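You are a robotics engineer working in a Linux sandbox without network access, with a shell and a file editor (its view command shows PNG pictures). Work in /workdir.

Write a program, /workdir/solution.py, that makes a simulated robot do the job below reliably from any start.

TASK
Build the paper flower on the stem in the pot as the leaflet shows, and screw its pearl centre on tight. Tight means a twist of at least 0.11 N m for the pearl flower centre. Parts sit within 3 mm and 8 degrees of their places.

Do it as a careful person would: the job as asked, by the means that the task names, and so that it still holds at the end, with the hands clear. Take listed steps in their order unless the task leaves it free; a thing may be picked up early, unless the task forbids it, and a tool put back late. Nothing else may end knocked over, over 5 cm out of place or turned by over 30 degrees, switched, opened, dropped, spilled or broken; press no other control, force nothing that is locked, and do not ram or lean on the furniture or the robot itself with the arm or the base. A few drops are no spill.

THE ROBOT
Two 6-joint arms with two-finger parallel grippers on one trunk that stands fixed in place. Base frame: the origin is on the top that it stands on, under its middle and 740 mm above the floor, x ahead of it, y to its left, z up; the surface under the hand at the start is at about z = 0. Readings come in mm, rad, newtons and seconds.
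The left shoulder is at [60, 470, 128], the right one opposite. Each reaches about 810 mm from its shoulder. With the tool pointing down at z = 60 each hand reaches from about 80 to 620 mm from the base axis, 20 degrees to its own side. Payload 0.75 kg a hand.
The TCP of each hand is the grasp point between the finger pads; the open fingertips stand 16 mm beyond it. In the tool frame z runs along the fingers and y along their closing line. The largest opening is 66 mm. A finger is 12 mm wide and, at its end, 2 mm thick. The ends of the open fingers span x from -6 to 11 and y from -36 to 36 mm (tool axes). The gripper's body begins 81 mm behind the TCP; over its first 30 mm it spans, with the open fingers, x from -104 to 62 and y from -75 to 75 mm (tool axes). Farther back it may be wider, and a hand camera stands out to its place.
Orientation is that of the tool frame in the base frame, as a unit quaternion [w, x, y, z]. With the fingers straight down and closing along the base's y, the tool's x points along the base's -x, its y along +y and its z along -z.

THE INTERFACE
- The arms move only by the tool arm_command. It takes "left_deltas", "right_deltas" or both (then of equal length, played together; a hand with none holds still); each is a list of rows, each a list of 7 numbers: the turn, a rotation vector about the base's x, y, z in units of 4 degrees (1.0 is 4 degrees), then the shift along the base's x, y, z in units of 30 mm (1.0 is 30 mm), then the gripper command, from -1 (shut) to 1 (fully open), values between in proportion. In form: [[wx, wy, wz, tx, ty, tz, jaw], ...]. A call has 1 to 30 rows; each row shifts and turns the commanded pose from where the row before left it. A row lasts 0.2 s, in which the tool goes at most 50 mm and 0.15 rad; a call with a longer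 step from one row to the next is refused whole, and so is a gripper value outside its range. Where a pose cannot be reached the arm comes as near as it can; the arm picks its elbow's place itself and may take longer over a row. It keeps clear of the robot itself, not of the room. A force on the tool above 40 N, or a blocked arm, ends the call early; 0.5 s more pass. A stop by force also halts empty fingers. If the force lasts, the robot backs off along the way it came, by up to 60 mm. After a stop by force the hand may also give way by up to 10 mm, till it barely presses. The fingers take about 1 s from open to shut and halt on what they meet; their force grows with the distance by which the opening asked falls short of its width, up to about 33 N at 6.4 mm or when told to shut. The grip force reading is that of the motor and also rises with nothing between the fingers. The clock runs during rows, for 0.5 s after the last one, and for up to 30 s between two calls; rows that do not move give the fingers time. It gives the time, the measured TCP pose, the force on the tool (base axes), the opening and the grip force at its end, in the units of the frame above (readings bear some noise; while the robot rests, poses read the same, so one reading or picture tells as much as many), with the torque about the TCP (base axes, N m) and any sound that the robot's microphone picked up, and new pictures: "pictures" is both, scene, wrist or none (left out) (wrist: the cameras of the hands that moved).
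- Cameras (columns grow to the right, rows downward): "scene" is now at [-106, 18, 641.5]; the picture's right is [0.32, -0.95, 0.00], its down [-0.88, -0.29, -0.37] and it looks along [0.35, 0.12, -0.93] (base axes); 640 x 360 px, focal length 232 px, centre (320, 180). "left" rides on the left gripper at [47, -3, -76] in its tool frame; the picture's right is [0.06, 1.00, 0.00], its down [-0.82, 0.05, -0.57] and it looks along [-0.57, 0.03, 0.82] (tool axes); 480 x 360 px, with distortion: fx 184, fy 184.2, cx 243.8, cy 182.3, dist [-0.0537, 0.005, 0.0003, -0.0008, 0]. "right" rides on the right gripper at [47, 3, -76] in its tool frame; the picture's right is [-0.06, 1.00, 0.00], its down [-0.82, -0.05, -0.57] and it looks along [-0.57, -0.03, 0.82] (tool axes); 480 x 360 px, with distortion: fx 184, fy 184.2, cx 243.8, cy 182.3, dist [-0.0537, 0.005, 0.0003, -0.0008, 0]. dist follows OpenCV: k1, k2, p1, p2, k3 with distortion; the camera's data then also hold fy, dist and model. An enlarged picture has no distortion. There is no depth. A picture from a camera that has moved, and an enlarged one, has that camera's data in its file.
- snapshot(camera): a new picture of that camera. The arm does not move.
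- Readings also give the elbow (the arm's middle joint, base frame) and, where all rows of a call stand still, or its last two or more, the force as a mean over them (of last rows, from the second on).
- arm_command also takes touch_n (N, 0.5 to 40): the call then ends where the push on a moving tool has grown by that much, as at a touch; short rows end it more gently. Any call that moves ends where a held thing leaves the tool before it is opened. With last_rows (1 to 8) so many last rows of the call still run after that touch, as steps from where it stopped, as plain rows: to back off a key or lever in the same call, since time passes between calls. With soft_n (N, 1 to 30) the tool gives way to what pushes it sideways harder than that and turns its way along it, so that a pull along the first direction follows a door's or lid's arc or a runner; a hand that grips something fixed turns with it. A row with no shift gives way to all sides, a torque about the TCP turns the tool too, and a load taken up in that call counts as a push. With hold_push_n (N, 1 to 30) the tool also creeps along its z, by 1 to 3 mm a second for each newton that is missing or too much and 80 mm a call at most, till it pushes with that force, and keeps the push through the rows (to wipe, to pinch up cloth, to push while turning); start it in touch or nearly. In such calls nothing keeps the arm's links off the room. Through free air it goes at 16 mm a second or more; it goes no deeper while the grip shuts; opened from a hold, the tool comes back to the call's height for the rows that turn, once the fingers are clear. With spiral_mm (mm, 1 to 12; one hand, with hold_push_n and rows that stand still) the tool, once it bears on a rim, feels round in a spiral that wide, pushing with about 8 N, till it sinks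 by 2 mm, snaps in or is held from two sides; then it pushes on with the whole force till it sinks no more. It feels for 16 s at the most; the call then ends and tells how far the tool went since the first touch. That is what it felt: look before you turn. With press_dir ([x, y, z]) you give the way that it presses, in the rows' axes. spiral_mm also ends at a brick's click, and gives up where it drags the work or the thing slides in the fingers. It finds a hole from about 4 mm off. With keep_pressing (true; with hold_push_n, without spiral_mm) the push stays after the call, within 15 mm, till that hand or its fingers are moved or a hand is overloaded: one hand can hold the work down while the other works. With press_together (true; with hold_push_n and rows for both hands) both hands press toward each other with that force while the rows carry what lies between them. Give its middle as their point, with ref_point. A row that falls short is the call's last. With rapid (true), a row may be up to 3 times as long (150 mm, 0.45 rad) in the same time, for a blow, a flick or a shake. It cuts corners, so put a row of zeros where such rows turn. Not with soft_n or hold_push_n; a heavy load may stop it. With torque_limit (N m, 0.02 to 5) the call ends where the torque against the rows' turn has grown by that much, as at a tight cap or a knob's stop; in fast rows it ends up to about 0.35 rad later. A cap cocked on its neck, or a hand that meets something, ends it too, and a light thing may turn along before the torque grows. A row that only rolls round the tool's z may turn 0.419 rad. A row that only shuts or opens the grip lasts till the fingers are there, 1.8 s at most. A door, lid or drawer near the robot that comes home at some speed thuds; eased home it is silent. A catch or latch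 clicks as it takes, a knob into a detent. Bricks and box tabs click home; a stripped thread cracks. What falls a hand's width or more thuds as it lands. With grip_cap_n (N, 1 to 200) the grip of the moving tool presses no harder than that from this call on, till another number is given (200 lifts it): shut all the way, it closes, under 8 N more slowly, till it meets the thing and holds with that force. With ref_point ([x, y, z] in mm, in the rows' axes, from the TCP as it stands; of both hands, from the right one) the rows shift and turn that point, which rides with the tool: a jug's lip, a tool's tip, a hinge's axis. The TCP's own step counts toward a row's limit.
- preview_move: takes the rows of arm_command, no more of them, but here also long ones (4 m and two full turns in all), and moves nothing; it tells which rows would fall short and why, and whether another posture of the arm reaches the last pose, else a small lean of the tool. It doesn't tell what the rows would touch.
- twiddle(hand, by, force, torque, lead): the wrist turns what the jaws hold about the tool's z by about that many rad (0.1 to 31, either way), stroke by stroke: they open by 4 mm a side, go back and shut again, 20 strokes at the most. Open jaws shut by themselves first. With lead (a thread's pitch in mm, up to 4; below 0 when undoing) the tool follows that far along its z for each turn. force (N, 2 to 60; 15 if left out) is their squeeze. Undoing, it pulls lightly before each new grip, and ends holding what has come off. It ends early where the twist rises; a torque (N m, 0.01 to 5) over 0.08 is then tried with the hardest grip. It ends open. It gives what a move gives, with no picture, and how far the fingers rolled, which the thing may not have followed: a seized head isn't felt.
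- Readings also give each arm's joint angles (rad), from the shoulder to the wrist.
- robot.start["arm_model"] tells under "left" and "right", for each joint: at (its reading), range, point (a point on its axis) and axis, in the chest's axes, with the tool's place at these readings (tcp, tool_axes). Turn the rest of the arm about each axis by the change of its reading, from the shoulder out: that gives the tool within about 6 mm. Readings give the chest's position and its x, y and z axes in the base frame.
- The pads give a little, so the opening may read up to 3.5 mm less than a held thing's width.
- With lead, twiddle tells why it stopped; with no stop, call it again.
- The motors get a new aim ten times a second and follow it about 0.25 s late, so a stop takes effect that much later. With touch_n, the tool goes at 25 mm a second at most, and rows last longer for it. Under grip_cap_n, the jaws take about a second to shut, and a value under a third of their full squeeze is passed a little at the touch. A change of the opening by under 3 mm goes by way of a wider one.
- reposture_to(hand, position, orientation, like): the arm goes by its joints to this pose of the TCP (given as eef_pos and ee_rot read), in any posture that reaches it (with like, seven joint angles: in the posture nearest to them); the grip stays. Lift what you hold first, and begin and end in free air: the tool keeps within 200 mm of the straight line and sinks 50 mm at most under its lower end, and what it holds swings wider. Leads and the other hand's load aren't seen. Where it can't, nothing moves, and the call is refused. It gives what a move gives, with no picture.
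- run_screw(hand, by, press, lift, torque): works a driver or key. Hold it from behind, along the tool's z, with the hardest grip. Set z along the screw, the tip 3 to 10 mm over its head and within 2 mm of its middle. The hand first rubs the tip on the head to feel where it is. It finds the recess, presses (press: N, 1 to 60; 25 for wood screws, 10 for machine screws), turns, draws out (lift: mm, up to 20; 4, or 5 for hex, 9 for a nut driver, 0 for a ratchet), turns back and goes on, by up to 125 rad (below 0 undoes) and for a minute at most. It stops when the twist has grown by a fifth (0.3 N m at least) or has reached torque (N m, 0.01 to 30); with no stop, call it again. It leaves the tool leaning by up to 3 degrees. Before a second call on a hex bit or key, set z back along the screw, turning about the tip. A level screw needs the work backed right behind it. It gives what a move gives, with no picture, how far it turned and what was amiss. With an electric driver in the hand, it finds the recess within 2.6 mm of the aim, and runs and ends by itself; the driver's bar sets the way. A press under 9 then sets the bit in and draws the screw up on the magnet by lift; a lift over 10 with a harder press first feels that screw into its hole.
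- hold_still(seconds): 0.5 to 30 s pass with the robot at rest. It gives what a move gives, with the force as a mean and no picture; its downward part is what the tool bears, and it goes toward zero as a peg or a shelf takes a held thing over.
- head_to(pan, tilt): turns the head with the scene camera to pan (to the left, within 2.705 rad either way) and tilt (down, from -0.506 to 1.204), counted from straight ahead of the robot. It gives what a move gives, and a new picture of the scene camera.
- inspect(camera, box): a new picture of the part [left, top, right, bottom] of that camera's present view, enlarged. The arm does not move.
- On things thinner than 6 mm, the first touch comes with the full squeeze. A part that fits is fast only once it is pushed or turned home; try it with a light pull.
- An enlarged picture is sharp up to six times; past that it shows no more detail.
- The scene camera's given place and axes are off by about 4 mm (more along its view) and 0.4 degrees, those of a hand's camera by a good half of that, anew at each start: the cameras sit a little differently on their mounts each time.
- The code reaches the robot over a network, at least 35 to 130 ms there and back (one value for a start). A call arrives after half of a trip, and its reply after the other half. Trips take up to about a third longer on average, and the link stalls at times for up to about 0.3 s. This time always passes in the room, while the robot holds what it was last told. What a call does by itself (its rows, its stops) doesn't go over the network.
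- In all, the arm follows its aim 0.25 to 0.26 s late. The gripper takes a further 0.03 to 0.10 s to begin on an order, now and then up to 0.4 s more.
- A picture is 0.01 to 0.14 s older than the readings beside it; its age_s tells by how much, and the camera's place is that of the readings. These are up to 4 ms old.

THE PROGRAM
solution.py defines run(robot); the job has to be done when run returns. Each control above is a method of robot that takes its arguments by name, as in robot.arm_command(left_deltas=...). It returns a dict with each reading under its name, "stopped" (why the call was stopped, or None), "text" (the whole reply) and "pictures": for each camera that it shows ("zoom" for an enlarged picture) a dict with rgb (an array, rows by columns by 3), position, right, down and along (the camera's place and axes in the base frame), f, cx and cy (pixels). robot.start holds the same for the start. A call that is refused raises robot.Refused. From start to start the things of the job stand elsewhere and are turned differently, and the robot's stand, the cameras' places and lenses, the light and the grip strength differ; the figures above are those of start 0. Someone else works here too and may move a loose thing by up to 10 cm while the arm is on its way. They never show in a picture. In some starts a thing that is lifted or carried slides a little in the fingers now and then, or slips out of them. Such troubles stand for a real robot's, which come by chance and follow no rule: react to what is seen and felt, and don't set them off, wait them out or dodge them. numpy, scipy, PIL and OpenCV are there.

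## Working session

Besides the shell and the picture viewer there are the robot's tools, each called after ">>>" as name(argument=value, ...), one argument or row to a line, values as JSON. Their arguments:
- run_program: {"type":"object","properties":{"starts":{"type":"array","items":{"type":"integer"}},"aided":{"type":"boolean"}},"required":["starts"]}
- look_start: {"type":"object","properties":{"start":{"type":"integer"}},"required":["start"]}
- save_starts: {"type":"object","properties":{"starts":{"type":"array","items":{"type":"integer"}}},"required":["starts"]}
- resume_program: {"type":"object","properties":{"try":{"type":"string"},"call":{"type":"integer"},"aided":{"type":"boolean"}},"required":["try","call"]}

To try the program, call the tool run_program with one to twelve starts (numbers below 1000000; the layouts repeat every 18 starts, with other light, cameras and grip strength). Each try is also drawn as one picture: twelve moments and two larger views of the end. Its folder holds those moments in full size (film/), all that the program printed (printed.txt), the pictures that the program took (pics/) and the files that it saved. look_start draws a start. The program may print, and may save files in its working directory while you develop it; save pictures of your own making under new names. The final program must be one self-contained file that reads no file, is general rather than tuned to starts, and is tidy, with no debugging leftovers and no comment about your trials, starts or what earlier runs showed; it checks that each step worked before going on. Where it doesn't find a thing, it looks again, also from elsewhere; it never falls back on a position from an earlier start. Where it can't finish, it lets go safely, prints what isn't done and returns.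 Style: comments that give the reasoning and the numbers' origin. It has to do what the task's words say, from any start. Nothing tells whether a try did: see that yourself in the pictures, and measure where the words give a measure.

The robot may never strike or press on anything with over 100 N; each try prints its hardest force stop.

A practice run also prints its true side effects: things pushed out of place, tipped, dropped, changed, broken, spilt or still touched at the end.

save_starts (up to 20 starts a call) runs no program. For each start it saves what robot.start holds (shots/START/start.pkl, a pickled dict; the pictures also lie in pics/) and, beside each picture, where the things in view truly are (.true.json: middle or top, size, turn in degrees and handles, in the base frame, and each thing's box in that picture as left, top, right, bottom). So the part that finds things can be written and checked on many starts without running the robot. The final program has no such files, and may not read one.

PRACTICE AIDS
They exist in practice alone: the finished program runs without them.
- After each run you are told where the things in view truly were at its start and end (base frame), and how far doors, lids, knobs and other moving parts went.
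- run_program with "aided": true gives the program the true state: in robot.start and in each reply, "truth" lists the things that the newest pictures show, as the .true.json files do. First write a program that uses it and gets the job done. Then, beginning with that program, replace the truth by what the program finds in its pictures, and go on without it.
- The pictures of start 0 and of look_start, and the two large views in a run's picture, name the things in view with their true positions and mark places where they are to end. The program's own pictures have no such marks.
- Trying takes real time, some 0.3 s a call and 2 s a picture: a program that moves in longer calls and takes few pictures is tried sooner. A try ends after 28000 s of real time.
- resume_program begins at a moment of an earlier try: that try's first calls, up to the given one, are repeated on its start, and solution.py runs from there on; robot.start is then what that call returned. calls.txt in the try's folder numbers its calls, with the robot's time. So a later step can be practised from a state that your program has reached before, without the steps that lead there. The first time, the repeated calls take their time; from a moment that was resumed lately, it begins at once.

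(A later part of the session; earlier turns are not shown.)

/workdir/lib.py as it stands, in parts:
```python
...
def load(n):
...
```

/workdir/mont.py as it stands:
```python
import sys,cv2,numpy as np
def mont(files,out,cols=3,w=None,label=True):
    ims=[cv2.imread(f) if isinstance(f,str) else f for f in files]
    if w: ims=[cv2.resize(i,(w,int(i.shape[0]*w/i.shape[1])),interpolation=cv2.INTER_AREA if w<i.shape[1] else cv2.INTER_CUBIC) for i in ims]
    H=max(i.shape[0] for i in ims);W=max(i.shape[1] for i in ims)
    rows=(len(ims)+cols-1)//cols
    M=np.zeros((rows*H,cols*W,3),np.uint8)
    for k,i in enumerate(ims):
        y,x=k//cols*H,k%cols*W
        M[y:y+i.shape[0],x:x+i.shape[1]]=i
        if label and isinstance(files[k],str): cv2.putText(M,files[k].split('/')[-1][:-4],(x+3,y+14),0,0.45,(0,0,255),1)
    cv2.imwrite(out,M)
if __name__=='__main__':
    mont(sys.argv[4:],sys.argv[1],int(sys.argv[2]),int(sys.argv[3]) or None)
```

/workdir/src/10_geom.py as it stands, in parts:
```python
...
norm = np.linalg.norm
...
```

```bash
cd /workdir && cat dev/rec.py dev/trace.py; for t in 6 11 12; do echo "#### t$t"; cat dev/t$t.py; done; cat lib.py
```

```text
import pickle as _pk, threading as _th, time as _tm, os as _os, sys as _sys, faulthandler as _fh
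class Rec:
    """development only: logs every call; kills the try when it hangs"""
    def __init__(s,robot,limit=900):
        s._r=robot; s.start=robot.start; s.Refused=robot.Refused; s.f=open('log.pkl','wb'); s.n=0; s.t0=_tm.time(); s.limit=limit
        s._log('start',{},robot.start)
    def _log(s,name,kw,r):
        _fh.dump_traceback_later(150,exit=True,file=_sys.__stderr__)
        if _tm.time()-s.t0>s.limit: print('WATCHDOG',flush=True); _os._exit(3)
        d={k:v for k,v in r.items() if k!='pictures'}; d['wall']=_tm.time()-s.t0
        d['pictures']={c:{a:b for a,b in p.items() if a!='rgb'} for c,p in r.get('pictures',{}).items()}
        _pk.dump((name,kw,d),s.f); s.f.flush(); s.last=r
    def __getattr__(s,name):
        fn=getattr(s._r,name)
        def w(**kw):
            r=fn(**kw); s.n+=1; s._log(name,kw,r); return r
        return w


# ---- development tracing ----
np.set_printoptions(precision=1,suppress=True,linewidth=200)
_TF=open('trace.txt','w');_R=[None];_N=[0]
def tr(*a):
    r=_R[0];_TF.write(f"[{r.n} {r.last.get('clock',0):.0f}s] "+' '.join(str(x) for x in a)+'\n');_TF.flush()
def _nm(s): return getattr(s,'name',type(s).__name__)
def _ps(p): return f"{p[:3,3]} ax{p[:2,2]/DEG} tilt {tilt_of(p)/DEG:.1f} yaw {yaw_of(p)/DEG:.1f}"
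def _draw(v,shape,pose):
    im=(255*(v.rgb/255)**.8)[...,::-1].astype(np.uint8).copy()
    for l in outline_of(shape,pose,v):
        for p in np.clip(v.project(apply(pose,l.points)),-999,1999): cv2.circle(im,tuple(int(x) for x in np.round(p*16)),16,(0,0,255),-1,cv2.LINE_AA,4)
    _N[0]+=1;f=f'o{_N[0]:03d}';cv2.imwrite(f+'.jpg',im);return f
_fit,_rec,_in=fit_outline,recognise,[0]
def fit_outline(views,shape,*a,**k):
    s=_fit(views,shape,*a,**k)
    if not _in[0]: tr('  fit',len(views),views[0].camera,_nm(shape),f'q{s.quality:.2f}',_ps(s.pose),_draw(views[0],shape,s.pose))
    return s
def recognise(view,shape,*a,**k):
    _in[0]=1;s=_rec(view,shape,*a,**k);_in[0]=0
    tr('  rec',view.camera,_nm(shape),f'q{s.quality:.2f}',_ps(s.pose),_draw(view,shape,s.pose));return s
def _wrap(cls,name,post=None,pre=None):
    f=getattr(cls,name,None)
    if f is None: return
    def w(self,*a,**k):
        if pre: pre(self,*a,**k)
        r=f(self,*a,**k)
        if post: tr(name,post(self,r,*a,**k))
        return r
    setattr(cls,name,w)
def _hs(h): return f"{h[:3,3]} lean {np.arctan2(h[0,2],-h[2,2])/DEG:.1f} side {h[1,2]/DEG:.1f} spin {np.arctan2(h[1,0],h[1,1])/DEG:.1f}"
_si=Setback.__init__
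def _sinit(s,*a): _si(s,*a);tr('SETBACK',*a)
Setback.__init__=_sinit
_wrap(Arm,'settle',lambda s,r,p,t,*a:f"miss {apply(s.tool,p)-t}")
_wrap(Arm,'glide',lambda s,r,t,*a,**k:f"{s.hand} to {t[:3,3]} miss {(s.tool-t)[:3,3]} F{_R[0].last.get(s.hand+'_force')}")
_wrap(Arm,'set_opening',lambda s,r,o,*a,**k:f"{o} -> {s.width} {_R[0].last[s.hand+'_grip_force']}N")
_wrap(Job,'choose_grip',lambda s,g,p,*a,**k:f"{p.name} {g.arm.hand} {_hs(g.hold)}" if g else None)
_wrap(Job,'pick',lambda s,h,p,si,g,*a,**k:_hs(g.arm.hold))
_wrap(Job,'sight_held',lambda s,h,arm,*a,**k:f"q{h.quality:.2f} "+_hs(arm.hold)+f" o{_N[0]:03d}")
_NG=[]
def _ng(s,p,st): _NG.append(np.r_[apply(s.tool,p),-s.strain@s.rates(p)[:,2]])
_wrap(Arm,'nudge',None,_ng)
_wrap(Arm,'feed',lambda s,r,p,t,*a,**k:f"{r} "+' '.join('%.1f,%.1f,%.0f/%.0f'%tuple(x-np.r_[t[:2],STEM_TOP,0]) for x in _NG+[np.r_[apply(s.tool,p),0]]),lambda *a,**k:_NG.clear())
class _Hub:
    def __init__(s,p,extra=[]): s.p=p;s.extra=extra
    def lines(s,eye): return [rim(s.p.radius,s.p.height-.6,40,0,0),rim(HOLE,s.p.height-.6,10,0,0),rim(HOLE,0,30,0,0)]+s.extra
_sh,_st=sight_hub,sight_tip
def sight_hub(v,p,pose):
    s=_sh(v,p,pose);_draw(v,_Hub(p),s.pose)
    if s.quality<.5: tr('  hub',f'q{s.quality:.2f} o{_N[0]:03d}')
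    return s
def sight_tip(v,p,pose,th,foot):
    f=_st(v,p,pose,th,foot)
    if f is not None:
        _N[0]-=1;_draw(v,_Hub(p,[Line(apply(inverse(pose),f+circle(3.8,196.4,12)),0,0,0)]),pose);tr('  tip',f,'moved',f-foot,'hub-tip',pose[:3,3]-f-UP*STEM_TOP)
    return f
def save(job,tag):
    c,s=job.calibration,job.survey;ix=lambda p:-1 if p is POT else PARTS.index(p)
    _pk.dump(dict(start={k:v for k,v in job.robot.start.items()},x=c.x,boards=c.boards,greys=c.greys,tips=c.fingertips,boxes=job.room.boxes,leaflet=job.room.leaflet,things={ix(p):v for p,v in job.room.things.items()},
      stack=len(s.stack),places={ix(p):v for p,v in s.places.items()},pot=s.pot,yaw=job.leaf_yaw,notes=job.offsets,arms=[(a.q,a.aim,a.opening,a.width) for a in job.arms],read=job.eyes.wide['scene'].read),open(f'state_{tag}.pkl','wb'))
    tr('STATE',tag,'call',job.robot.n)
def restore(robot,f):
    d=_pk.load(open(f,'rb'));robot.start=d['start'];job=Job(robot);c,s=job.calibration,job.survey;th=PARTS+(POT,)
    c.x,c.boards,c.greys,c.fingertips,job.room.boxes,job.room.leaflet,s.pot,job.leaf_yaw,job.offsets=[d[k] for k in'x boards greys tips boxes leaflet pot yaw notes'.split()]
    job.room.things.update({th[i]:v for i,v in d['things'].items()});s.places.update({th[i]:v for i,v in d['places'].items()});s.stack+=PARTS[:d['stack']]
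    for a,v in zip(job.arms,d['arms']): a.q,a.aim,a.opening,a.width=v;a.aim_weight=20
    job.eyes.wide['scene'].read=d['read'];return job
_tri=triangulate
class _Ci:
    def __init__(s,r): s.r=r
    def lines(s,eye): return [rim(s.r,0,20,0,0)]
def triangulate(vs,c,r,reach):
    s=_tri(vs,c,r,reach);tr('  tri',r,f'q{s.quality:.2f}',s.pose[:3,3],*[_draw(v,_Ci(r),s.pose) for v in vs]);return s
_sp=sight_pearl
def sight_pearl(v,pose,*a,**k):
    _in[0]=1;s=_sp(v,pose,*a,**k);_in[0]=0;tr('  pearl',f'q{s.quality:.2f}',_ps(s.pose),'moved',(s.pose-pose)[:3,3],_draw(v,PEARL,s.pose));return s
def T(job,tag,cam='scene'):
    job.eyes.zoom_on(cam,job.survey.pot+UP*195,40)
    tr('TRUTH',tag,'; '.join(f"{t['name'].split()[0]} {t['centre'][:2] if t['name'][:2] in('we','pe') else ''} z{t['foot_top_z'][0]} y{t['yaw']:.0f} t{t['tilt']}" for t in job.robot.last['truth'] if t['name'].split()[0] in('pearl','yellow','weighted','small','pink','large')))
def txt(r): return [l for l in r['text'].split('\n') if not l.startswith(('left','chest','head','right','clock'))]
#### t6
def run(robot):
    robot=_R[0]=Rec(robot,1500);job=Job(robot)
    job.calibrate();job.take_stock()
    for i,p in enumerate(PARTS[:-1]):
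        save(job,i);job.put_on(p)
    save(job,7)
#### t11
BASE='/workdir/runs/016_start%d/state_7.pkl'
def which(robot): return [s for s in(1,2,3) if abs(_pk.load(open(BASE%s,'rb'))['arms'][1][0]-read_joints('right',robot.start)).max()<.004 and abs(_pk.load(open(BASE%s,'rb'))['arms'][0][0]-read_joints('left',robot.start)).max()<.004][0]
def run(robot):
    robot=_R[0]=Rec(robot,900);job=restore(robot,BASE%SS);sv=job.survey
    s=sv.find_part(PEARL);grip=job.choose_grip(PEARL,s.pose);arm=grip.arm;job.pick(PEARL,s,grip)
    yaw=job.bring_to_stem(arm);job.start_pearl(arm,yaw);T(job,'fed',arm.hand)
    pose=arm.tool@arm.hold;grip,first=job.choose_wrench(pose[:3,3]);tr('wrench',grip.arm.hand,_hs(grip.hold),first/DEG)
    job.arms=[arm];grip,first=job.choose_wrench(pose[:3,3]);tr('wrench',grip.arm.hand,_hs(grip.hold),first/DEG);tot=0
    for k in range(30):
        a=job.room_to_turn(arm,arm.tool,pose[:3,3]);_pk.dump((arm.hand,arm.q,arm.aim,arm.hold,pose),open(f'held{k}.pkl','wb'));tr('HELD',k)
        r=job.twist(arm,a,.06 if pose[2,3]<189 else .12,3,torque_limit=.06);tot+=a;now=arm.tool@arm.hold
        tr('twist',f'{a/DEG:.0f} tot {tot/DEG:.0f}',r['stopped'],(now-pose)[:3,3],f"lag {1000*(arm.aim-arm.q)[5]:.1f} Tz {r[arm.hand+'_wrist_torque'][2]} w {arm.width}")
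        T(job,k,arm.hand)
        if r['stopped']: tr(r['text']);break
        arm.rest();arm.set_opening(39);arm.held=None
        pose=job.take_pearl(grip,shift(*pose[:3,3]-UP*PITCH*a/2/np.pi)@turn(2,yaw_of(now)),first)
#### t12
def run(robot):
    robot=_R[0]=Rec(robot,900);job=restore(robot,'/workdir/runs/016_start1/state_7.pkl');arm=job.arms[1]
    _,arm.q,arm.aim,arm.hold,pose=_pk.load(open('/workdir/runs/024_start1/held6.pkl','rb'));arm.held=PEARL;arm.opening=0
    job.arms=[arm];grip,first=job.choose_wrench(pose[:3,3])
    job.twist(arm,290*DEG,.1,3);now=arm.tool@arm.hold;arm.rest();arm.set_opening(39);arm.held=None
    pose=job.take_pearl(grip,shift(*pose[:3,3]-UP)@turn(2,yaw_of(now)),first-90*DEG);q0=arm.q[5]-290*DEG;hi=0
    _pk.dump((arm.hand,arm.q,arm.aim,arm.hold,pose),open(f'held.pkl','wb'));tr('HELD');T(job,'-','right')
    job.twist(arm,35*DEG,.1,12)
    for i in range(26):
        r=arm.play([arm.aim+np.eye(6)[5]*5*DEG]*2);tz=[r['right_wrist_torque'][2]]+[arm.play([arm.aim])['right_wrist_torque'][2] for _ in range(2)]
        tr(f"q6 {(arm.q[5]-q0)/DEG:.1f} lag {1000*(arm.aim-arm.q)[5]:.0f} Tz {np.mean(tz):.3f} w {arm.width}",(arm.tool@arm.hold-pose)[:3,3],robot.last['right_mean force'],*txt(r))
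        if i%2==1: T(job,i,'right')
import pickle,glob,sys,json,time,os
for _f in sorted(glob.glob('/workdir/src/*.py')): exec(compile(open(_f).read(),_f,'exec'))
from mont import mont
np.set_printoptions(precision=2,suppress=True,linewidth=170)
def rundir(n):
    a=str(n).split('.');return glob.glob(f'/workdir/runs/{int(a[0]):03d}_start'+(a[1] if len(a)>1 else '*'))[0]
class Pic(dict):
    def __missing__(s,k):
        if k=='rgb': return cv2.imread(s['file'])[...,::-1].copy()
        raise KeyError(k)
def load(n):
    d=rundir(n);f=open(d+'/log.pkl','rb');L=[]
    while True:
        try:L.append(pickle.load(f))
        except Exception:break
    for c in('scene','left','right','zoom'):
        fs=sorted(glob.glob(d+f'/pics/*_{c}.png'),key=lambda x:int(os.path.basename(x).split('_')[0]));rs=[(kw,r) for _,kw,r in L if c in r['pictures']]
        if len(fs)!=len(rs): fs=fs[-len(rs):] if len(fs)>len(rs) else [None]*(len(rs)-len(fs))+fs
        for f,(kw,r) in zip(fs,rs): r['pictures'][c]=Pic(r['pictures'][c],file=f,camera=kw.get('camera','scene') if c=='zoom' else c)
    return L
def truth(L):
    T={}
    for x in L:
        for t in x[2].get('truth',[]):T.setdefault(t['name'],t)
    return T
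def calib(n,step=1,force=False):
    L=load(n);cal=Calibration(L[0][2]);fn=f'/workdir/dev/cal_{n}.pkl'
    if os.path.exists(fn) and not force: cal.x,cal.boards,cal.covariance=pickle.load(open(fn,'rb'));return cal
    v=View([r for k,_,r in L if k=='head_to'][0]['pictures']['scene'],'scene',cal);cal.find_boards(v);cal.add(v)
    for h in HANDS:
        for r in [r for k,kw,r in L[1:] if h in r['pictures']][::step]: cal.add(View(r['pictures'][h],h,cal))
    pickle.dump((cal.x,cal.boards,cal.covariance),open(fn,'wb'));return cal
def views(L,cal,kind='zoom'): return [View(r['pictures'][kind],r['pictures'][kind]['camera'],cal) for k,kw,r in L if kind in r['pictures']]
def bgr(v,g=1): return (255*(np.clip(v.rgb if hasattr(v,'rgb') else v,0,255)/255)**g)[...,::-1].astype(np.uint8).copy()
def dots(im,px,col=(0,0,255),r=1,k=1):
    for p in np.reshape(px,(-1,2)): cv2.circle(im,tuple(int(x) for x in np.round(((p+.5)*k-.5)*16)),int(r*16),col,-1,cv2.LINE_AA,4)
    return im
def filepic(f): return Pic(json.load(open(f[:-4]+'.json')),file=f)
def loadrun(n):
    L=load(n);cal=Calibration(L[0][2]);cal.x,cal.boards,cal.covariance,index=pickle.load(open(rundir(n)+'/cal.pkl','rb'))[:4]
    for cam in ('scene','left','right'):
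        for v in views(L,cal,cam)[:10]:
            px=v.project(apply(np.array(cal.board_poses()),np.r_[circle(60,0,40),circle(110,0,80)]));c=sample(blur(v.rgb,1.5),px[v.inside(px,3)]);c=c[c.max(1)>0.5*np.percentile(v.rgb,70)]
            cal.greys[cam]+=list(c/c.mean(1,keepdims=True))
    return L,cal,index
NAMES=dict(zip(['green paper leaf pair','green stem sleeve','teal paper calyx','large purple petal ring','pink petal ring','small white petal ring','yellow stamen ring','pearl flower centre'],PARTS))
def show(v,p,pose,g=.8,col=(0,0,255),im=None):
    return dots(bgr(v,g) if im is None else im,v.project(apply(pose,np.concatenate([l.points for l in p.lines(apply(inverse(pose),v.eye))]))),col,r=1.2)
def loadstate(n):
    L=load(n);cal=Calibration(L[0][2]);d=pickle.load(open(sorted(glob.glob(rundir(n)+'/state_*.pkl'))[0],'rb'))
    cal.x,cal.boards,cal.greys,cal.fingertips=d['x'],d['boards'],d['greys'],d['tips'];return L,cal
def hs(h): return f"{h[:3,3]} lean {np.arctan2(h[0,2],-h[2,2])/DEG:.1f} side {h[1,2]/DEG:.1f} spin {np.arctan2(h[1,0],h[1,1])/DEG:.1f}"
def resumed(n,base):
    L=load(n);d=pickle.load(open(sorted(glob.glob(rundir(base)+'/state_*.pkl'))[-1],'rb'));cal=Calibration(d['start'])
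    cal.x,cal.boards,cal.greys,cal.fingertips=d['x'],d['boards'],d['greys'],d['tips'];return L,cal
def zooms(L,cal,cam=None):
    return [(View(r['pictures']['zoom'],kw['camera'],cal),{t['name'].split()[0]:t for t in r.get('truth',[])},r['pictures']['zoom']['file']) for k,kw,r in L if k=='inspect' and cam in(None,kw['camera'])]
```

```bash
cd /workdir && ls runs/005_start1/pics | head -30; ./py mont.py /tmp/m.png 3 600 runs/005_start1/pics/00[3-9]_zoom.png runs/005_start1/pics/010_zoom.png; ls runs; cat shots/0/pics/*scene*.true.json | head -120
```

```text
002_scene.json
002_scene.png
003_zoom.json
003_zoom.png
004_zoom.json
004_zoom.png
005_zoom.json
005_zoom.png
006_zoom.json
006_zoom.png
007_zoom.json
007_zoom.png
008_zoom.json
008_zoom.png
009_zoom.json
009_zoom.png
010_zoom.json
010_zoom.png
002_start1
003_start1
004_start1
005_start1
006_start1
007_start1
008_start2
008_start3
008_start4
009_start2
009_start3
009_start4
010_start1
010_start14
010_start2
011_start0
011_start11
011_start13
011_start15
011_start17
011_start6
011_start7
011_start8
012_start1
012_start2
013_start1
013_start2
013_start3
014_start1
015_start3
016_start1
016_start2
016_start3
017_start1
018_start1
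019_start1
020_start1
021_start1
022_start1
023_start1
024_start1
025_start1
026_start1
027_start1
028_start1
{"time_s": 0.0, "things": [{"name": "weighted flower pot", "centre": [301.0, 4.0, 99.0], "size": [120.0, 120.0, 198.0], "yaw": -91.0, "tilt": 0, "foot_top_z": [0.0, 198.0], "box": [348, 100, 389, 157]}, {"name": "green paper leaf pair", "centre": [423.0, -37.0, 12.0], "size": [167.0, 44.0, 24.0], "yaw": -96.0, "tilt": 0, "foot_top_z": [0.0, 24.0], "box": [362, 104, 412, 127]}, {"name": "green stem sleeve", "centre": [347.0, -91.0, 23.0], "size": [20.0, 20.0, 45.0], "yaw": -67.0, "tilt": 0, "foot_top_z": [0.0, 45.0], "box": [393, 130, 404, 143]}, {"name": "teal paper calyx", "centre": [107.0, -113.0, 6.0], "size": [89.0, 94.0, 12.0], "yaw": -108.0, "tilt": 0, "foot_top_z": [0.0, 12.0], "box": [370, 195, 403, 227]}, {"name": "large purple petal ring", "centre": [385.0, 300.0, 21.0], "size": [145.0, 132.0, 30.0], "yaw": 179.0, "tilt": 0, "foot_top_z": [6.0, 36.0], "box": [264, 78, 308, 111]}, {"name": "pink petal ring", "centre": [196.0, 159.0, 16.0], "size": [115.0, 104.0, 23.0], "yaw": 52.0, "tilt": 11, "foot_top_z": [-10.0, 42.0], "box": [288, 138, 326, 173]}, {"name": "small white petal ring", "centre": [336.0, -306.0, 13.0], "size": [80.0, 80.0, 15.0], "yaw": 100.0, "tilt": 0, "foot_top_z": [6.0, 21.0], "box": [454, 147, 482, 172]}, {"name": "yellow stamen ring", "centre": [210.0, 320.0, 12.0], "size": [44.0, 42.0, 12.0], "yaw": 143.0, "tilt": 0, "foot_top_z": [6.0, 18.0], "box": [254, 133, 268, 146]}, {"name": "pearl flower centre", "centre": [116.0, -244.0, 12.0], "size": [28.0, 28.0, 25.0], "yaw": 176.0, "tilt": 0, "foot_top_z": [0.0, 25.0], "box": [430, 217, 442, 228]}, {"name": "leaf board", "centre": [352.0, -262.0, 3.0], "size": [260.0, 290.0, 6.0], "yaw":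 -89.0, "tilt": 0, "foot_top_z": [0.0, 6.0], "box": [402, 107, 495, 208]}, {"name": "petal board", "centre": [346.0, 263.0, 3.0], "size": [300.0, 290.0, 6.0], "yaw": -88.0, "tilt": 0, "foot_top_z": [0.0, 6.0], "box": [234, 71, 346, 153]}, {"name": "flower leaflet", "centre": [617.0, -6.0, 133.0], "size": [420.0, 193.0, 265.0], "yaw": -91.0, "tilt": 0, "foot_top_z": [0.0, 265.0], "box": [325, 0, 498, 109]}]}
```

View /tmp/m.png

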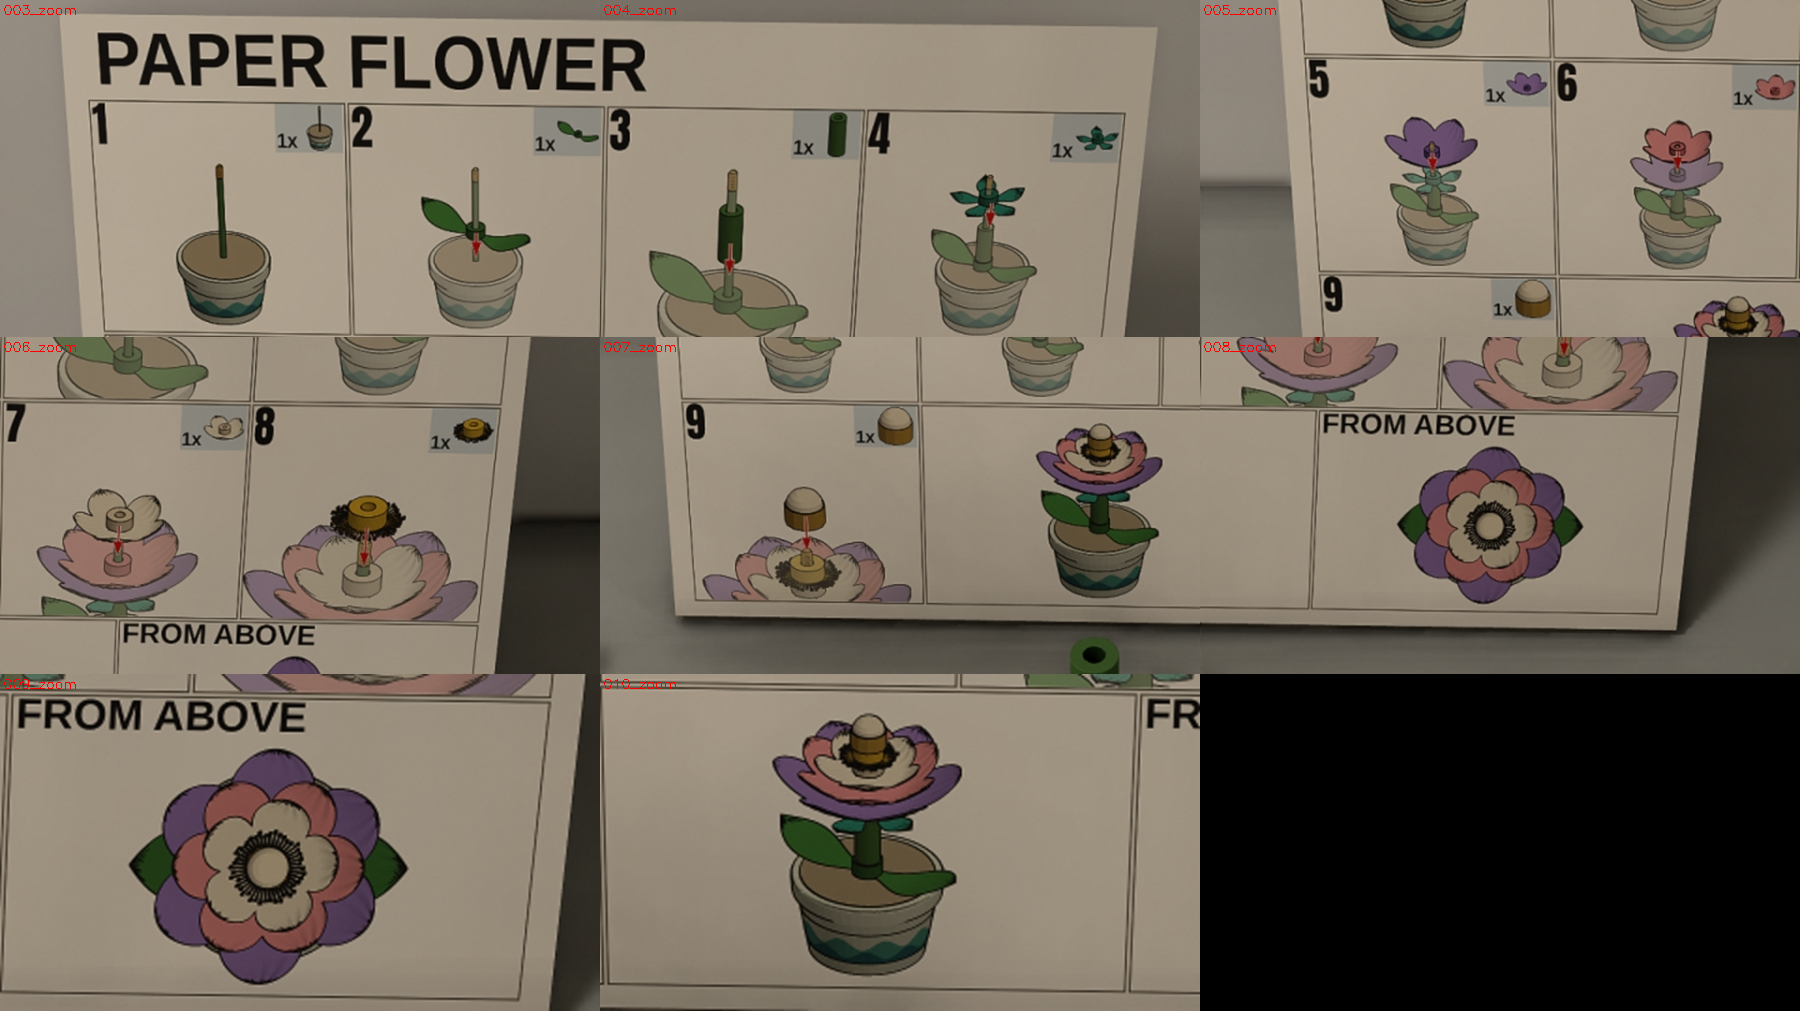

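View /workdir/start0/pics/000_scene.png

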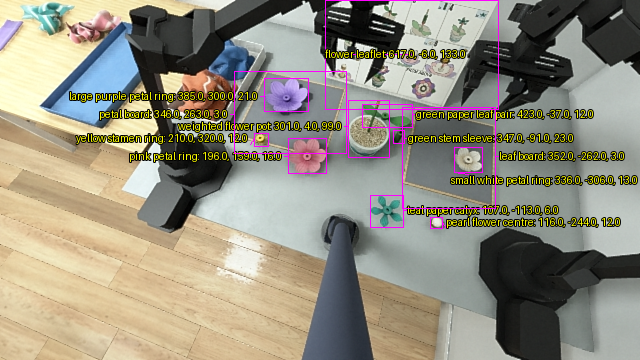

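```bash
cd /workdir && cat > /tmp/a.py <<'E'
from lib import *
for s in range(18):
    d=json.load(open(glob.glob(f'shots/{s}/pics/*scene*.true.json')[0]))
    print(s,[(t['name'].split()[0],t['yaw']) for t in d['things'] if t['name'].split()[0] in('weighted','flower')])
a=cv2.imread('runs/005_start1/pics/004_zoom.png');print(a.shape)
b=cv2.imread('runs/005_start1/pics/006_zoom.png')
c=cv2.imread('runs/005_start1/pics/005_zoom.png')
h,w=a.shape[:2];k=w/600
def crop(a,x0,y0,x1,y1): return cv2.resize(a[int(y0*k):int(y1*k),int(x0*k):int(x1*k)],(600,800),interpolation=cv2.INTER_CUBIC)
cv2.imwrite('/tmp/m.png',np.clip(np.hstack([crop(a,325,165,450,332),crop(b,55,140,180,307),crop(c,170,105,295,272)])*1.5,0,255))
E
./py /tmp/a.py
```

```text
0 [('weighted', -91.0), ('flower', -91.0)]
1 [('weighted', -1.0), ('flower', -91.0)]
2 [('weighted', 118.0), ('flower', -93.0)]
3 [('weighted', 15.0), ('flower', -90.0)]
4 [('weighted', -176.0), ('flower', -93.0)]
5 [('weighted', 88.0), ('flower', -92.0)]
6 [('weighted', -170.0), ('flower', -91.0)]
7 [('weighted', 74.0), ('flower', -93.0)]
8 [('weighted', 41.0), ('flower', -88.0)]
9 [('weighted', -117.0), ('flower', -89.0)]
10 [('weighted', -90.0), ('flower', -88.0)]
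11 [('weighted', 177.0), ('flower', -90.0)]
12 [('weighted', -91.0), ('flower', -91.0)]
13 [('weighted', 150.0), ('flower', -93.0)]
14 [('weighted', -76.0), ('flower', -90.0)]
15 [('weighted', 143.0), ('flower', -88.0)]
16 [('weighted', -90.0), ('flower', -89.0)]
17 [('weighted', -177.0), ('flower', -89.0)]
(360, 640, 3)[ WARN:0@0.517] global loadsave.cpp:1063 imwrite_ Unsupported depth image for selected encoder is fallbacked to CV_8U.
```

View /tmp/m.png

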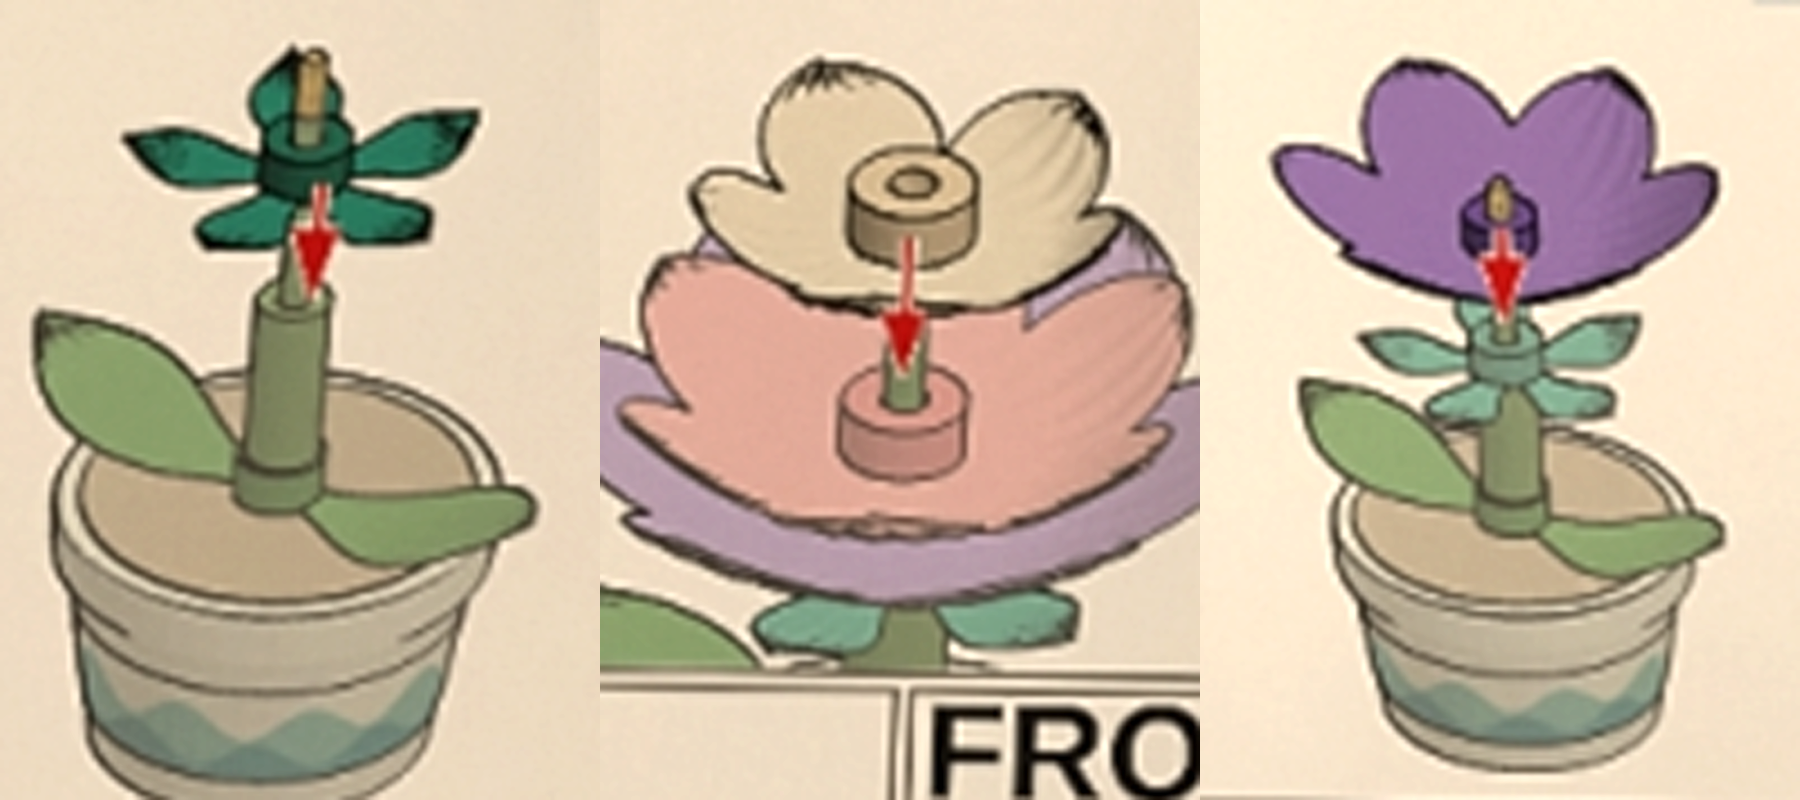

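```bash
cd /workdir && for s in 1 2 3; do echo == $s; grep -E "fit 3|^.{0,14} pick|choose_grip|sight_held" runs/016_start$s/trace.txt | awk '!/sight_held/{p=0} /sight_held/{if(p)next;p=1} {print}' | grep -v choose_grip | cut -c1-120; done; cat > /tmp/a.py <<'E'
from lib import *
for d in sorted(glob.glob('runs/01[0-6]*')):
    n=d[5:].replace('_start','.');L=load(n);last={}
    for i,(k,kw,r) in enumerate(L):
        for t in r.get('truth',[]):
            o=last.get(t['name']);last[t['name']]=(i,t)
            if o and abs(o[1]['centre'][2]-t['centre'][2])<8 and t['foot_top_z'][0]<10 and norm(np.subtract(o[1]['centre'],t['centre']))>10: print(n,t['name'],o[0],i,o[1]['centre'],t['centre'],o[1]['yaw'],t['yaw'],r.get('clock'))
E
./py /tmp/a.py; nproc
```

```text
== 1
[67 0s]   fit 3 right leaf pair q0.84 [ 451.  -240.9    5.5] ax[-0.9  0.1] tilt 0.9 yaw 111.4 o018
[76 112s] pick [-0.9  0.  24.2] lean 26.2 side -0.1 spin 48.0
[81 0s] sight_held q0.87 [-2.1  0.4 24.6] lean 28.4 side 0.0 spin 48.0 o019
[113 0s]   fit 3 left sleeve q0.97 [473.2   8.8   1.1] ax[-1.6  0.1] tilt 1.6 yaw -103.2 o027
[123 185s] pick [-8.7  0.1 40.5] lean 25.7 side -0.3 spin 162.5
[128 0s] sight_held q0.91 [-9.1  1.4 42.7] lean 26.0 side -0.3 spin 162.5 o028
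[157 0s]   fit 3 right calyx q0.98 [ 297.5 -332.3    6. ] ax[-0.4  0.4] tilt 0.6 yaw 10.8 o036
[163 238s] pick [ 0.5 -0.  20.8] lean 26.2 side 0.4 spin 101.2
[168 0s] sight_held q0.95 [-0.3  0.2 21.1] lean 27.2 side 0.4 spin 101.2 o037
[193 0s]   fit 3 left purple ring q0.91 [491.2 314.    5.5] ax[-0.  -0.1] tilt 0.1 yaw 32.3 o045
[199 285s] pick [-0.4 -0.  21.5] lean 26.1 side 0.0 spin 24.0
[204 0s] sight_held q0.86 [-1.3  1.1 22.4] lean 26.6 side 0.6 spin 24.0 o046
[230 0s]   fit 3 left pink ring q0.90 [263.  136.7   5.7] ax[-0.4 -0.6] tilt 0.8 yaw 6.2 o054
[235 333s] pick [-0.3 -0.  21. ] lean 26.0 side 0.3 spin -66.2
[240 0s] sight_held q0.89 [-0.3  0.9 22.2] lean 26.1 side 0.9 spin -66.2 o055
[267 0s]   fit 3 right white ring q0.90 [ 139.9 -231.6   -0.4] ax[-0.5  0.3] tilt 0.6 yaw 10.3 o063
[273 387s] pick [ 0.6 -0.  21.9] lean 26.1 side 0.4 spin 179.5
[278 0s] sight_held q0.88 [ 0.  -0.3 21.9] lean 26.1 side -0.7 spin 179.5 o064
[312 0s]   fit 3 right stamen ring q0.91 [415.5 -51.    0.7] ax[-0.7  0.6] tilt 1.0 yaw 46.0 o073
[317 443s] pick [-0.6 -0.  21.1] lean 26.2 side 0.0 spin 119.8
[322 0s] sight_held q0.88 [-1.5  0.1 24.2] lean 26.7 side 1.2 spin 119.8 o074
== 2
[68 0s]   fit 3 right leaf pair q0.90 [ 453.  -240.5    5.5] ax[ 0.5 -0.1] tilt 0.5 yaw 76.8 o018
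[73 119s] pick [ 1.1  0.  20.2] lean 25.9 side -0.2 spin -42.0
[79 0s] sight_held q0.90 [-0.7 -0.1 20.9] lean 25.4 side 0.3 spin -42.0 o019
[106 0s]   fit 3 left sleeve q0.95 [226.6  19.    2.6] ax[-1.1  0.1] tilt 1.1 yaw -42.4 o027
[113 178s] pick [-12.1  -0.1  43.5] lean 26.5 side 0.2 spin 132.6
[118 0s] sight_held q0.91 [-14.2  -0.4  45.4] lean 27.7 side 0.3 spin 132.6 o028
[144 0s]   fit 3 right calyx q0.91 [ 107.5 -141.2    0.8] ax[ 0.3 -0.4] tilt 0.5 yaw 35.9 o036
[149 230s] pick [ 0.   0.  20.5] lean 26.1 side -0.2 spin -59.8
[154 0s] sight_held q0.88 [-0.4  0.5 20.5] lean 25.6 side -1.3 spin -59.8 o037
[185 0s]   fit 3 left purple ring q0.92 [472.2 303.2   5.4] ax[-0.4 -0.9] tilt 1.0 yaw 23.2 o045
[196 291s] pick [-1.1 -0.  22.2] lean 26.4 side 0.1 spin -17.4
[202 0s] sight_held q0.83 [-2.5 -0.  24. ] lean 27.5 side 0.0 spin -17.4 o046
[229 0s]   fit 3 left pink ring q0.95 [272.8 340.    5.5] ax[-0.2 -0.8] tilt 0.8 yaw 26.9 o054
[234 346s] pick [-0.7 -0.  21.4] lean 26.1 side 0.2 spin 119.8
[239 0s] sight_held q0.88 [-1.5 -0.5 20.6] lean 27.2 side 1.2 spin 119.8 o055
[268 0s]   fit 3 right white ring q0.88 [ 280.3 -340.9    5.9] ax[0.7 0.3] tilt 0.8 yaw 7.1 o063
[273 399s] pick [-0.3  0.  21. ] lean 25.9 side -0.3 spin -143.9
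[279 0s] sight_held q0.91 [-1.8  0.5 20.4] lean 26.4 side 0.3 spin -143.9 o064
[308 0s]   fit 3 left stamen ring q0.77 [347.6 205.5   4.8] ax[0.9 0.1] tilt 0.9 yaw 54.2 o072
[313 455s] pick [-0.7 -0.  23. ] lean 26.1 side 0.1 spin 167.8
[318 0s] sight_held q0.81 [-2.  -0.1 24. ] lean 25.0 side 0.1 spin 167.8 o073
== 3
[68 0s]   fit 3 right leaf pair q0.93 [ 475.6 -313.2    5.2] ax[0.8 1.7] tilt 1.9 yaw 159.9 o018
[73 124s] pick [-0.4  0.  21.4] lean 25.6 side -0.0 spin -90.0
[79 0s] sight_held q0.90 [-0.6 -1.1 21.8] lean 24.5 side 0.5 spin -90.0 o019
[111 0s]   fit 3 left sleeve q0.96 [545.6 301.3   2.7] ax[-1.4 -0.5] tilt 1.5 yaw -39.7 o027
[116 192s] pick [-11.7  -0.1  44.1] lean 25.8 side 0.3 spin 90.1
[121 0s] sight_held q0.89 [-13.4   0.2  46.3] lean 26.8 side -0.4 spin 90.1 o028
[149 0s]   fit 3 right calyx q0.96 [ 438.  -181.1    5.7] ax[0.7 0.4] tilt 0.8 yaw 50.7 o036
[154 250s] pick [-0.1 -0.  21.6] lean 25.8 side 0.1 spin -120.2
[160 0s] sight_held q0.88 [-1.8 -0.6 29.3] lean 27.0 side -0.5 spin -120.2 o037
[183 0s]   fit 3 left purple ring q0.90 [205.2 227.8   5.9] ax[-0.5  0.9] tilt 1.0 yaw 23.7 o045
[188 301s] pick [ 0.5 -0.  21.5] lean 26.2 side 0.2 spin -42.3
[193 0s] sight_held q0.91 [ 0.8  0.5 22.2] lean 28.3 side -0.4 spin -42.3 o046
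[217 0s]   fit 3 left pink ring q0.91 [412.7 144.9   6.1] ax[-0.2 -0.4] tilt 0.5 yaw 41.2 o054
[222 348s] pick [-0.4  0.  21.4] lean 26.3 side -0.3 spin -53.8
[227 0s] sight_held q0.91 [-0.3  0.6 21.8] lean 26.8 side -0.8 spin -53.8 o055
[252 0s]   fit 3 right white ring q0.91 [ 220.4 -265.4    5.4] ax[-0.2 -0.1] tilt 0.3 yaw 32.8 o063
[257 396s] pick [-0.3  0.  20.5] lean 25.8 side -0.1 spin -137.8
[262 0s] sight_held q0.90 [ 0.1 -1.3 20.3] lean 25.4 side -1.2 spin -137.8 o064
[294 0s]   fit 3 left stamen ring q0.91 [313.3   2.8  -0.3] ax[1.  0.2] tilt 1.0 yaw 9.6 o073
[300 450s] pick [-0.4  0.  23.9] lean 25.9 side -0.2 spin -35.5
[305 0s] sight_held q0.82 [-0.7 -0.5 24. ] lean 26.6 side 1.9 spin -35.5 o074
2Traceback (most recent call last):
  File "/tmp/a.py", line 7, in <module>
    if o and abs(o[1]['centre'][2]-t['centre'][2])<8 and t['foot_top_z'][0]<10 and norm(np.subtract(o[1]['centre'],t['centre']))>10: print(n,t['name'],o[0],i,o[1]['centre'],t['centre'],o[1]['yaw'],t['yaw'],r.get('clock'))
                                                         ~^^^^^^^^^^^^^^
KeyError: 'foot_top_z'
```

```bash
cd /workdir && sed -i "s/for t in r.get('truth',\[\]):/for t in [t for t in r.get('truth',[]) if 'foot_top_z' in t or print('ODD',n,i,t) ][:] if 0 else [t for t in r.get('truth',[]) if 'foot_top_z' in t]:/" /tmp/a.py && cat >> /tmp/a.py <<'E'
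L=load('16.3')
print([ (i,t) for i,(k,kw,r) in enumerate(L) for t in r.get('truth',[]) if 'foot_top_z' not in t][:3])
for i in range(150,162): print(i,L[i][0],L[i][2].get('right_gripper_width'),L[i][2].get('right_eef_pos'),[l for l in L[i][2]['text'].split('\n') if not l.startswith(('left','chest','head','right','clock'))])
E
./py /tmp/a.py; cat runs/028_start1/printed.txt; ls runs/028_start1
```

```text
011.6 weighted flower pot 37 38 [384.0, 8.0, 99.0] [442.0, -18.0, 99.0] -170.0 -169.0 51.4
[(0, {'name': 'orange t-shirt', 'centre': [297.0, 537.0, 40.0], 'corners': [[220.0, 490.0, 14.0], [357.0, 460.0, 8.0], [375.0, 590.0, 19.0], [224.0, 617.0, 22.0]], 'top_z': 121.0, 'own_corners': [[378.0, 556.0, 11.0], [298.0, 570.0, 6.0], [224.0, 604.0, 6.0], [329.0, 459.0, 11.0]], 'lies_open': 0.19, 'neck': [217.0, 499.0, 16.0]}), (0, {'name': 'blue t-shirt', 'centre': [467.0, 549.0, 34.0], 'corners': [[387.0, 532.0, 37.0], [489.0, 459.0, 9.0], [555.0, 597.0, 7.0], [407.0, 611.0, 11.0]], 'top_z': 104.0, 'own_corners': [[514.0, 572.0, 6.0], [501.0, 512.0, 5.0], [480.0, 470.0, 5.0], [436.0, 579.0, 5.0]], 'lies_open': 0.19, 'neck': [480.0, 493.0, 33.0]}), (1, {'name': 'orange t-shirt', 'centre': [297.0, 537.0, 40.0], 'corners': [[220.0, 490.0, 14.0], [357.0, 460.0, 8.0], [375.0, 590.0, 19.0], [224.0, 617.0, 22.0]], 'top_z': 121.0, 'own_corners': [[378.0, 556.0, 11.0], [298.0, 570.0, 6.0], [224.0, 604.0, 6.0], [329.0, 459.0, 11.0]], 'lies_open': 0.19, 'neck': [217.0, 499.0, 16.0]})]
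150 arm_command 35.6 [425.6, -178.0, 22.1] []
151 arm_command 35.6 [425.4, -177.7, 22.4] []
152 arm_command 22.8 [426.3, -178.1, 23.0] []
153 arm_command 22.8 [426.3, -175.1, 82.4] []
154 arm_command 22.8 [426.3, -174.8, 82.8] []
155 arm_command 22.0 [259.6, -10.7, 260.7] []
156 arm_command 22.0 [184.4, 15.3, 263.7] []
157 arm_command 22.0 [185.5, 15.5, 235.2] []
158 arm_command 22.0 [185.4, 14.7, 231.7] []
159 arm_command 22.0 [185.3, 14.5, 231.6] []
160 inspect None None ['5.30 times; it has an f, cx and cy of its own']
161 arm_command 22.0 [187.3, 14.8, 228.7] []
calls.txt
film
film.png
held.pkl
log.pkl
o001.jpg
o002.jpg
pics
printed.txt
solution.py
trace.txt
```

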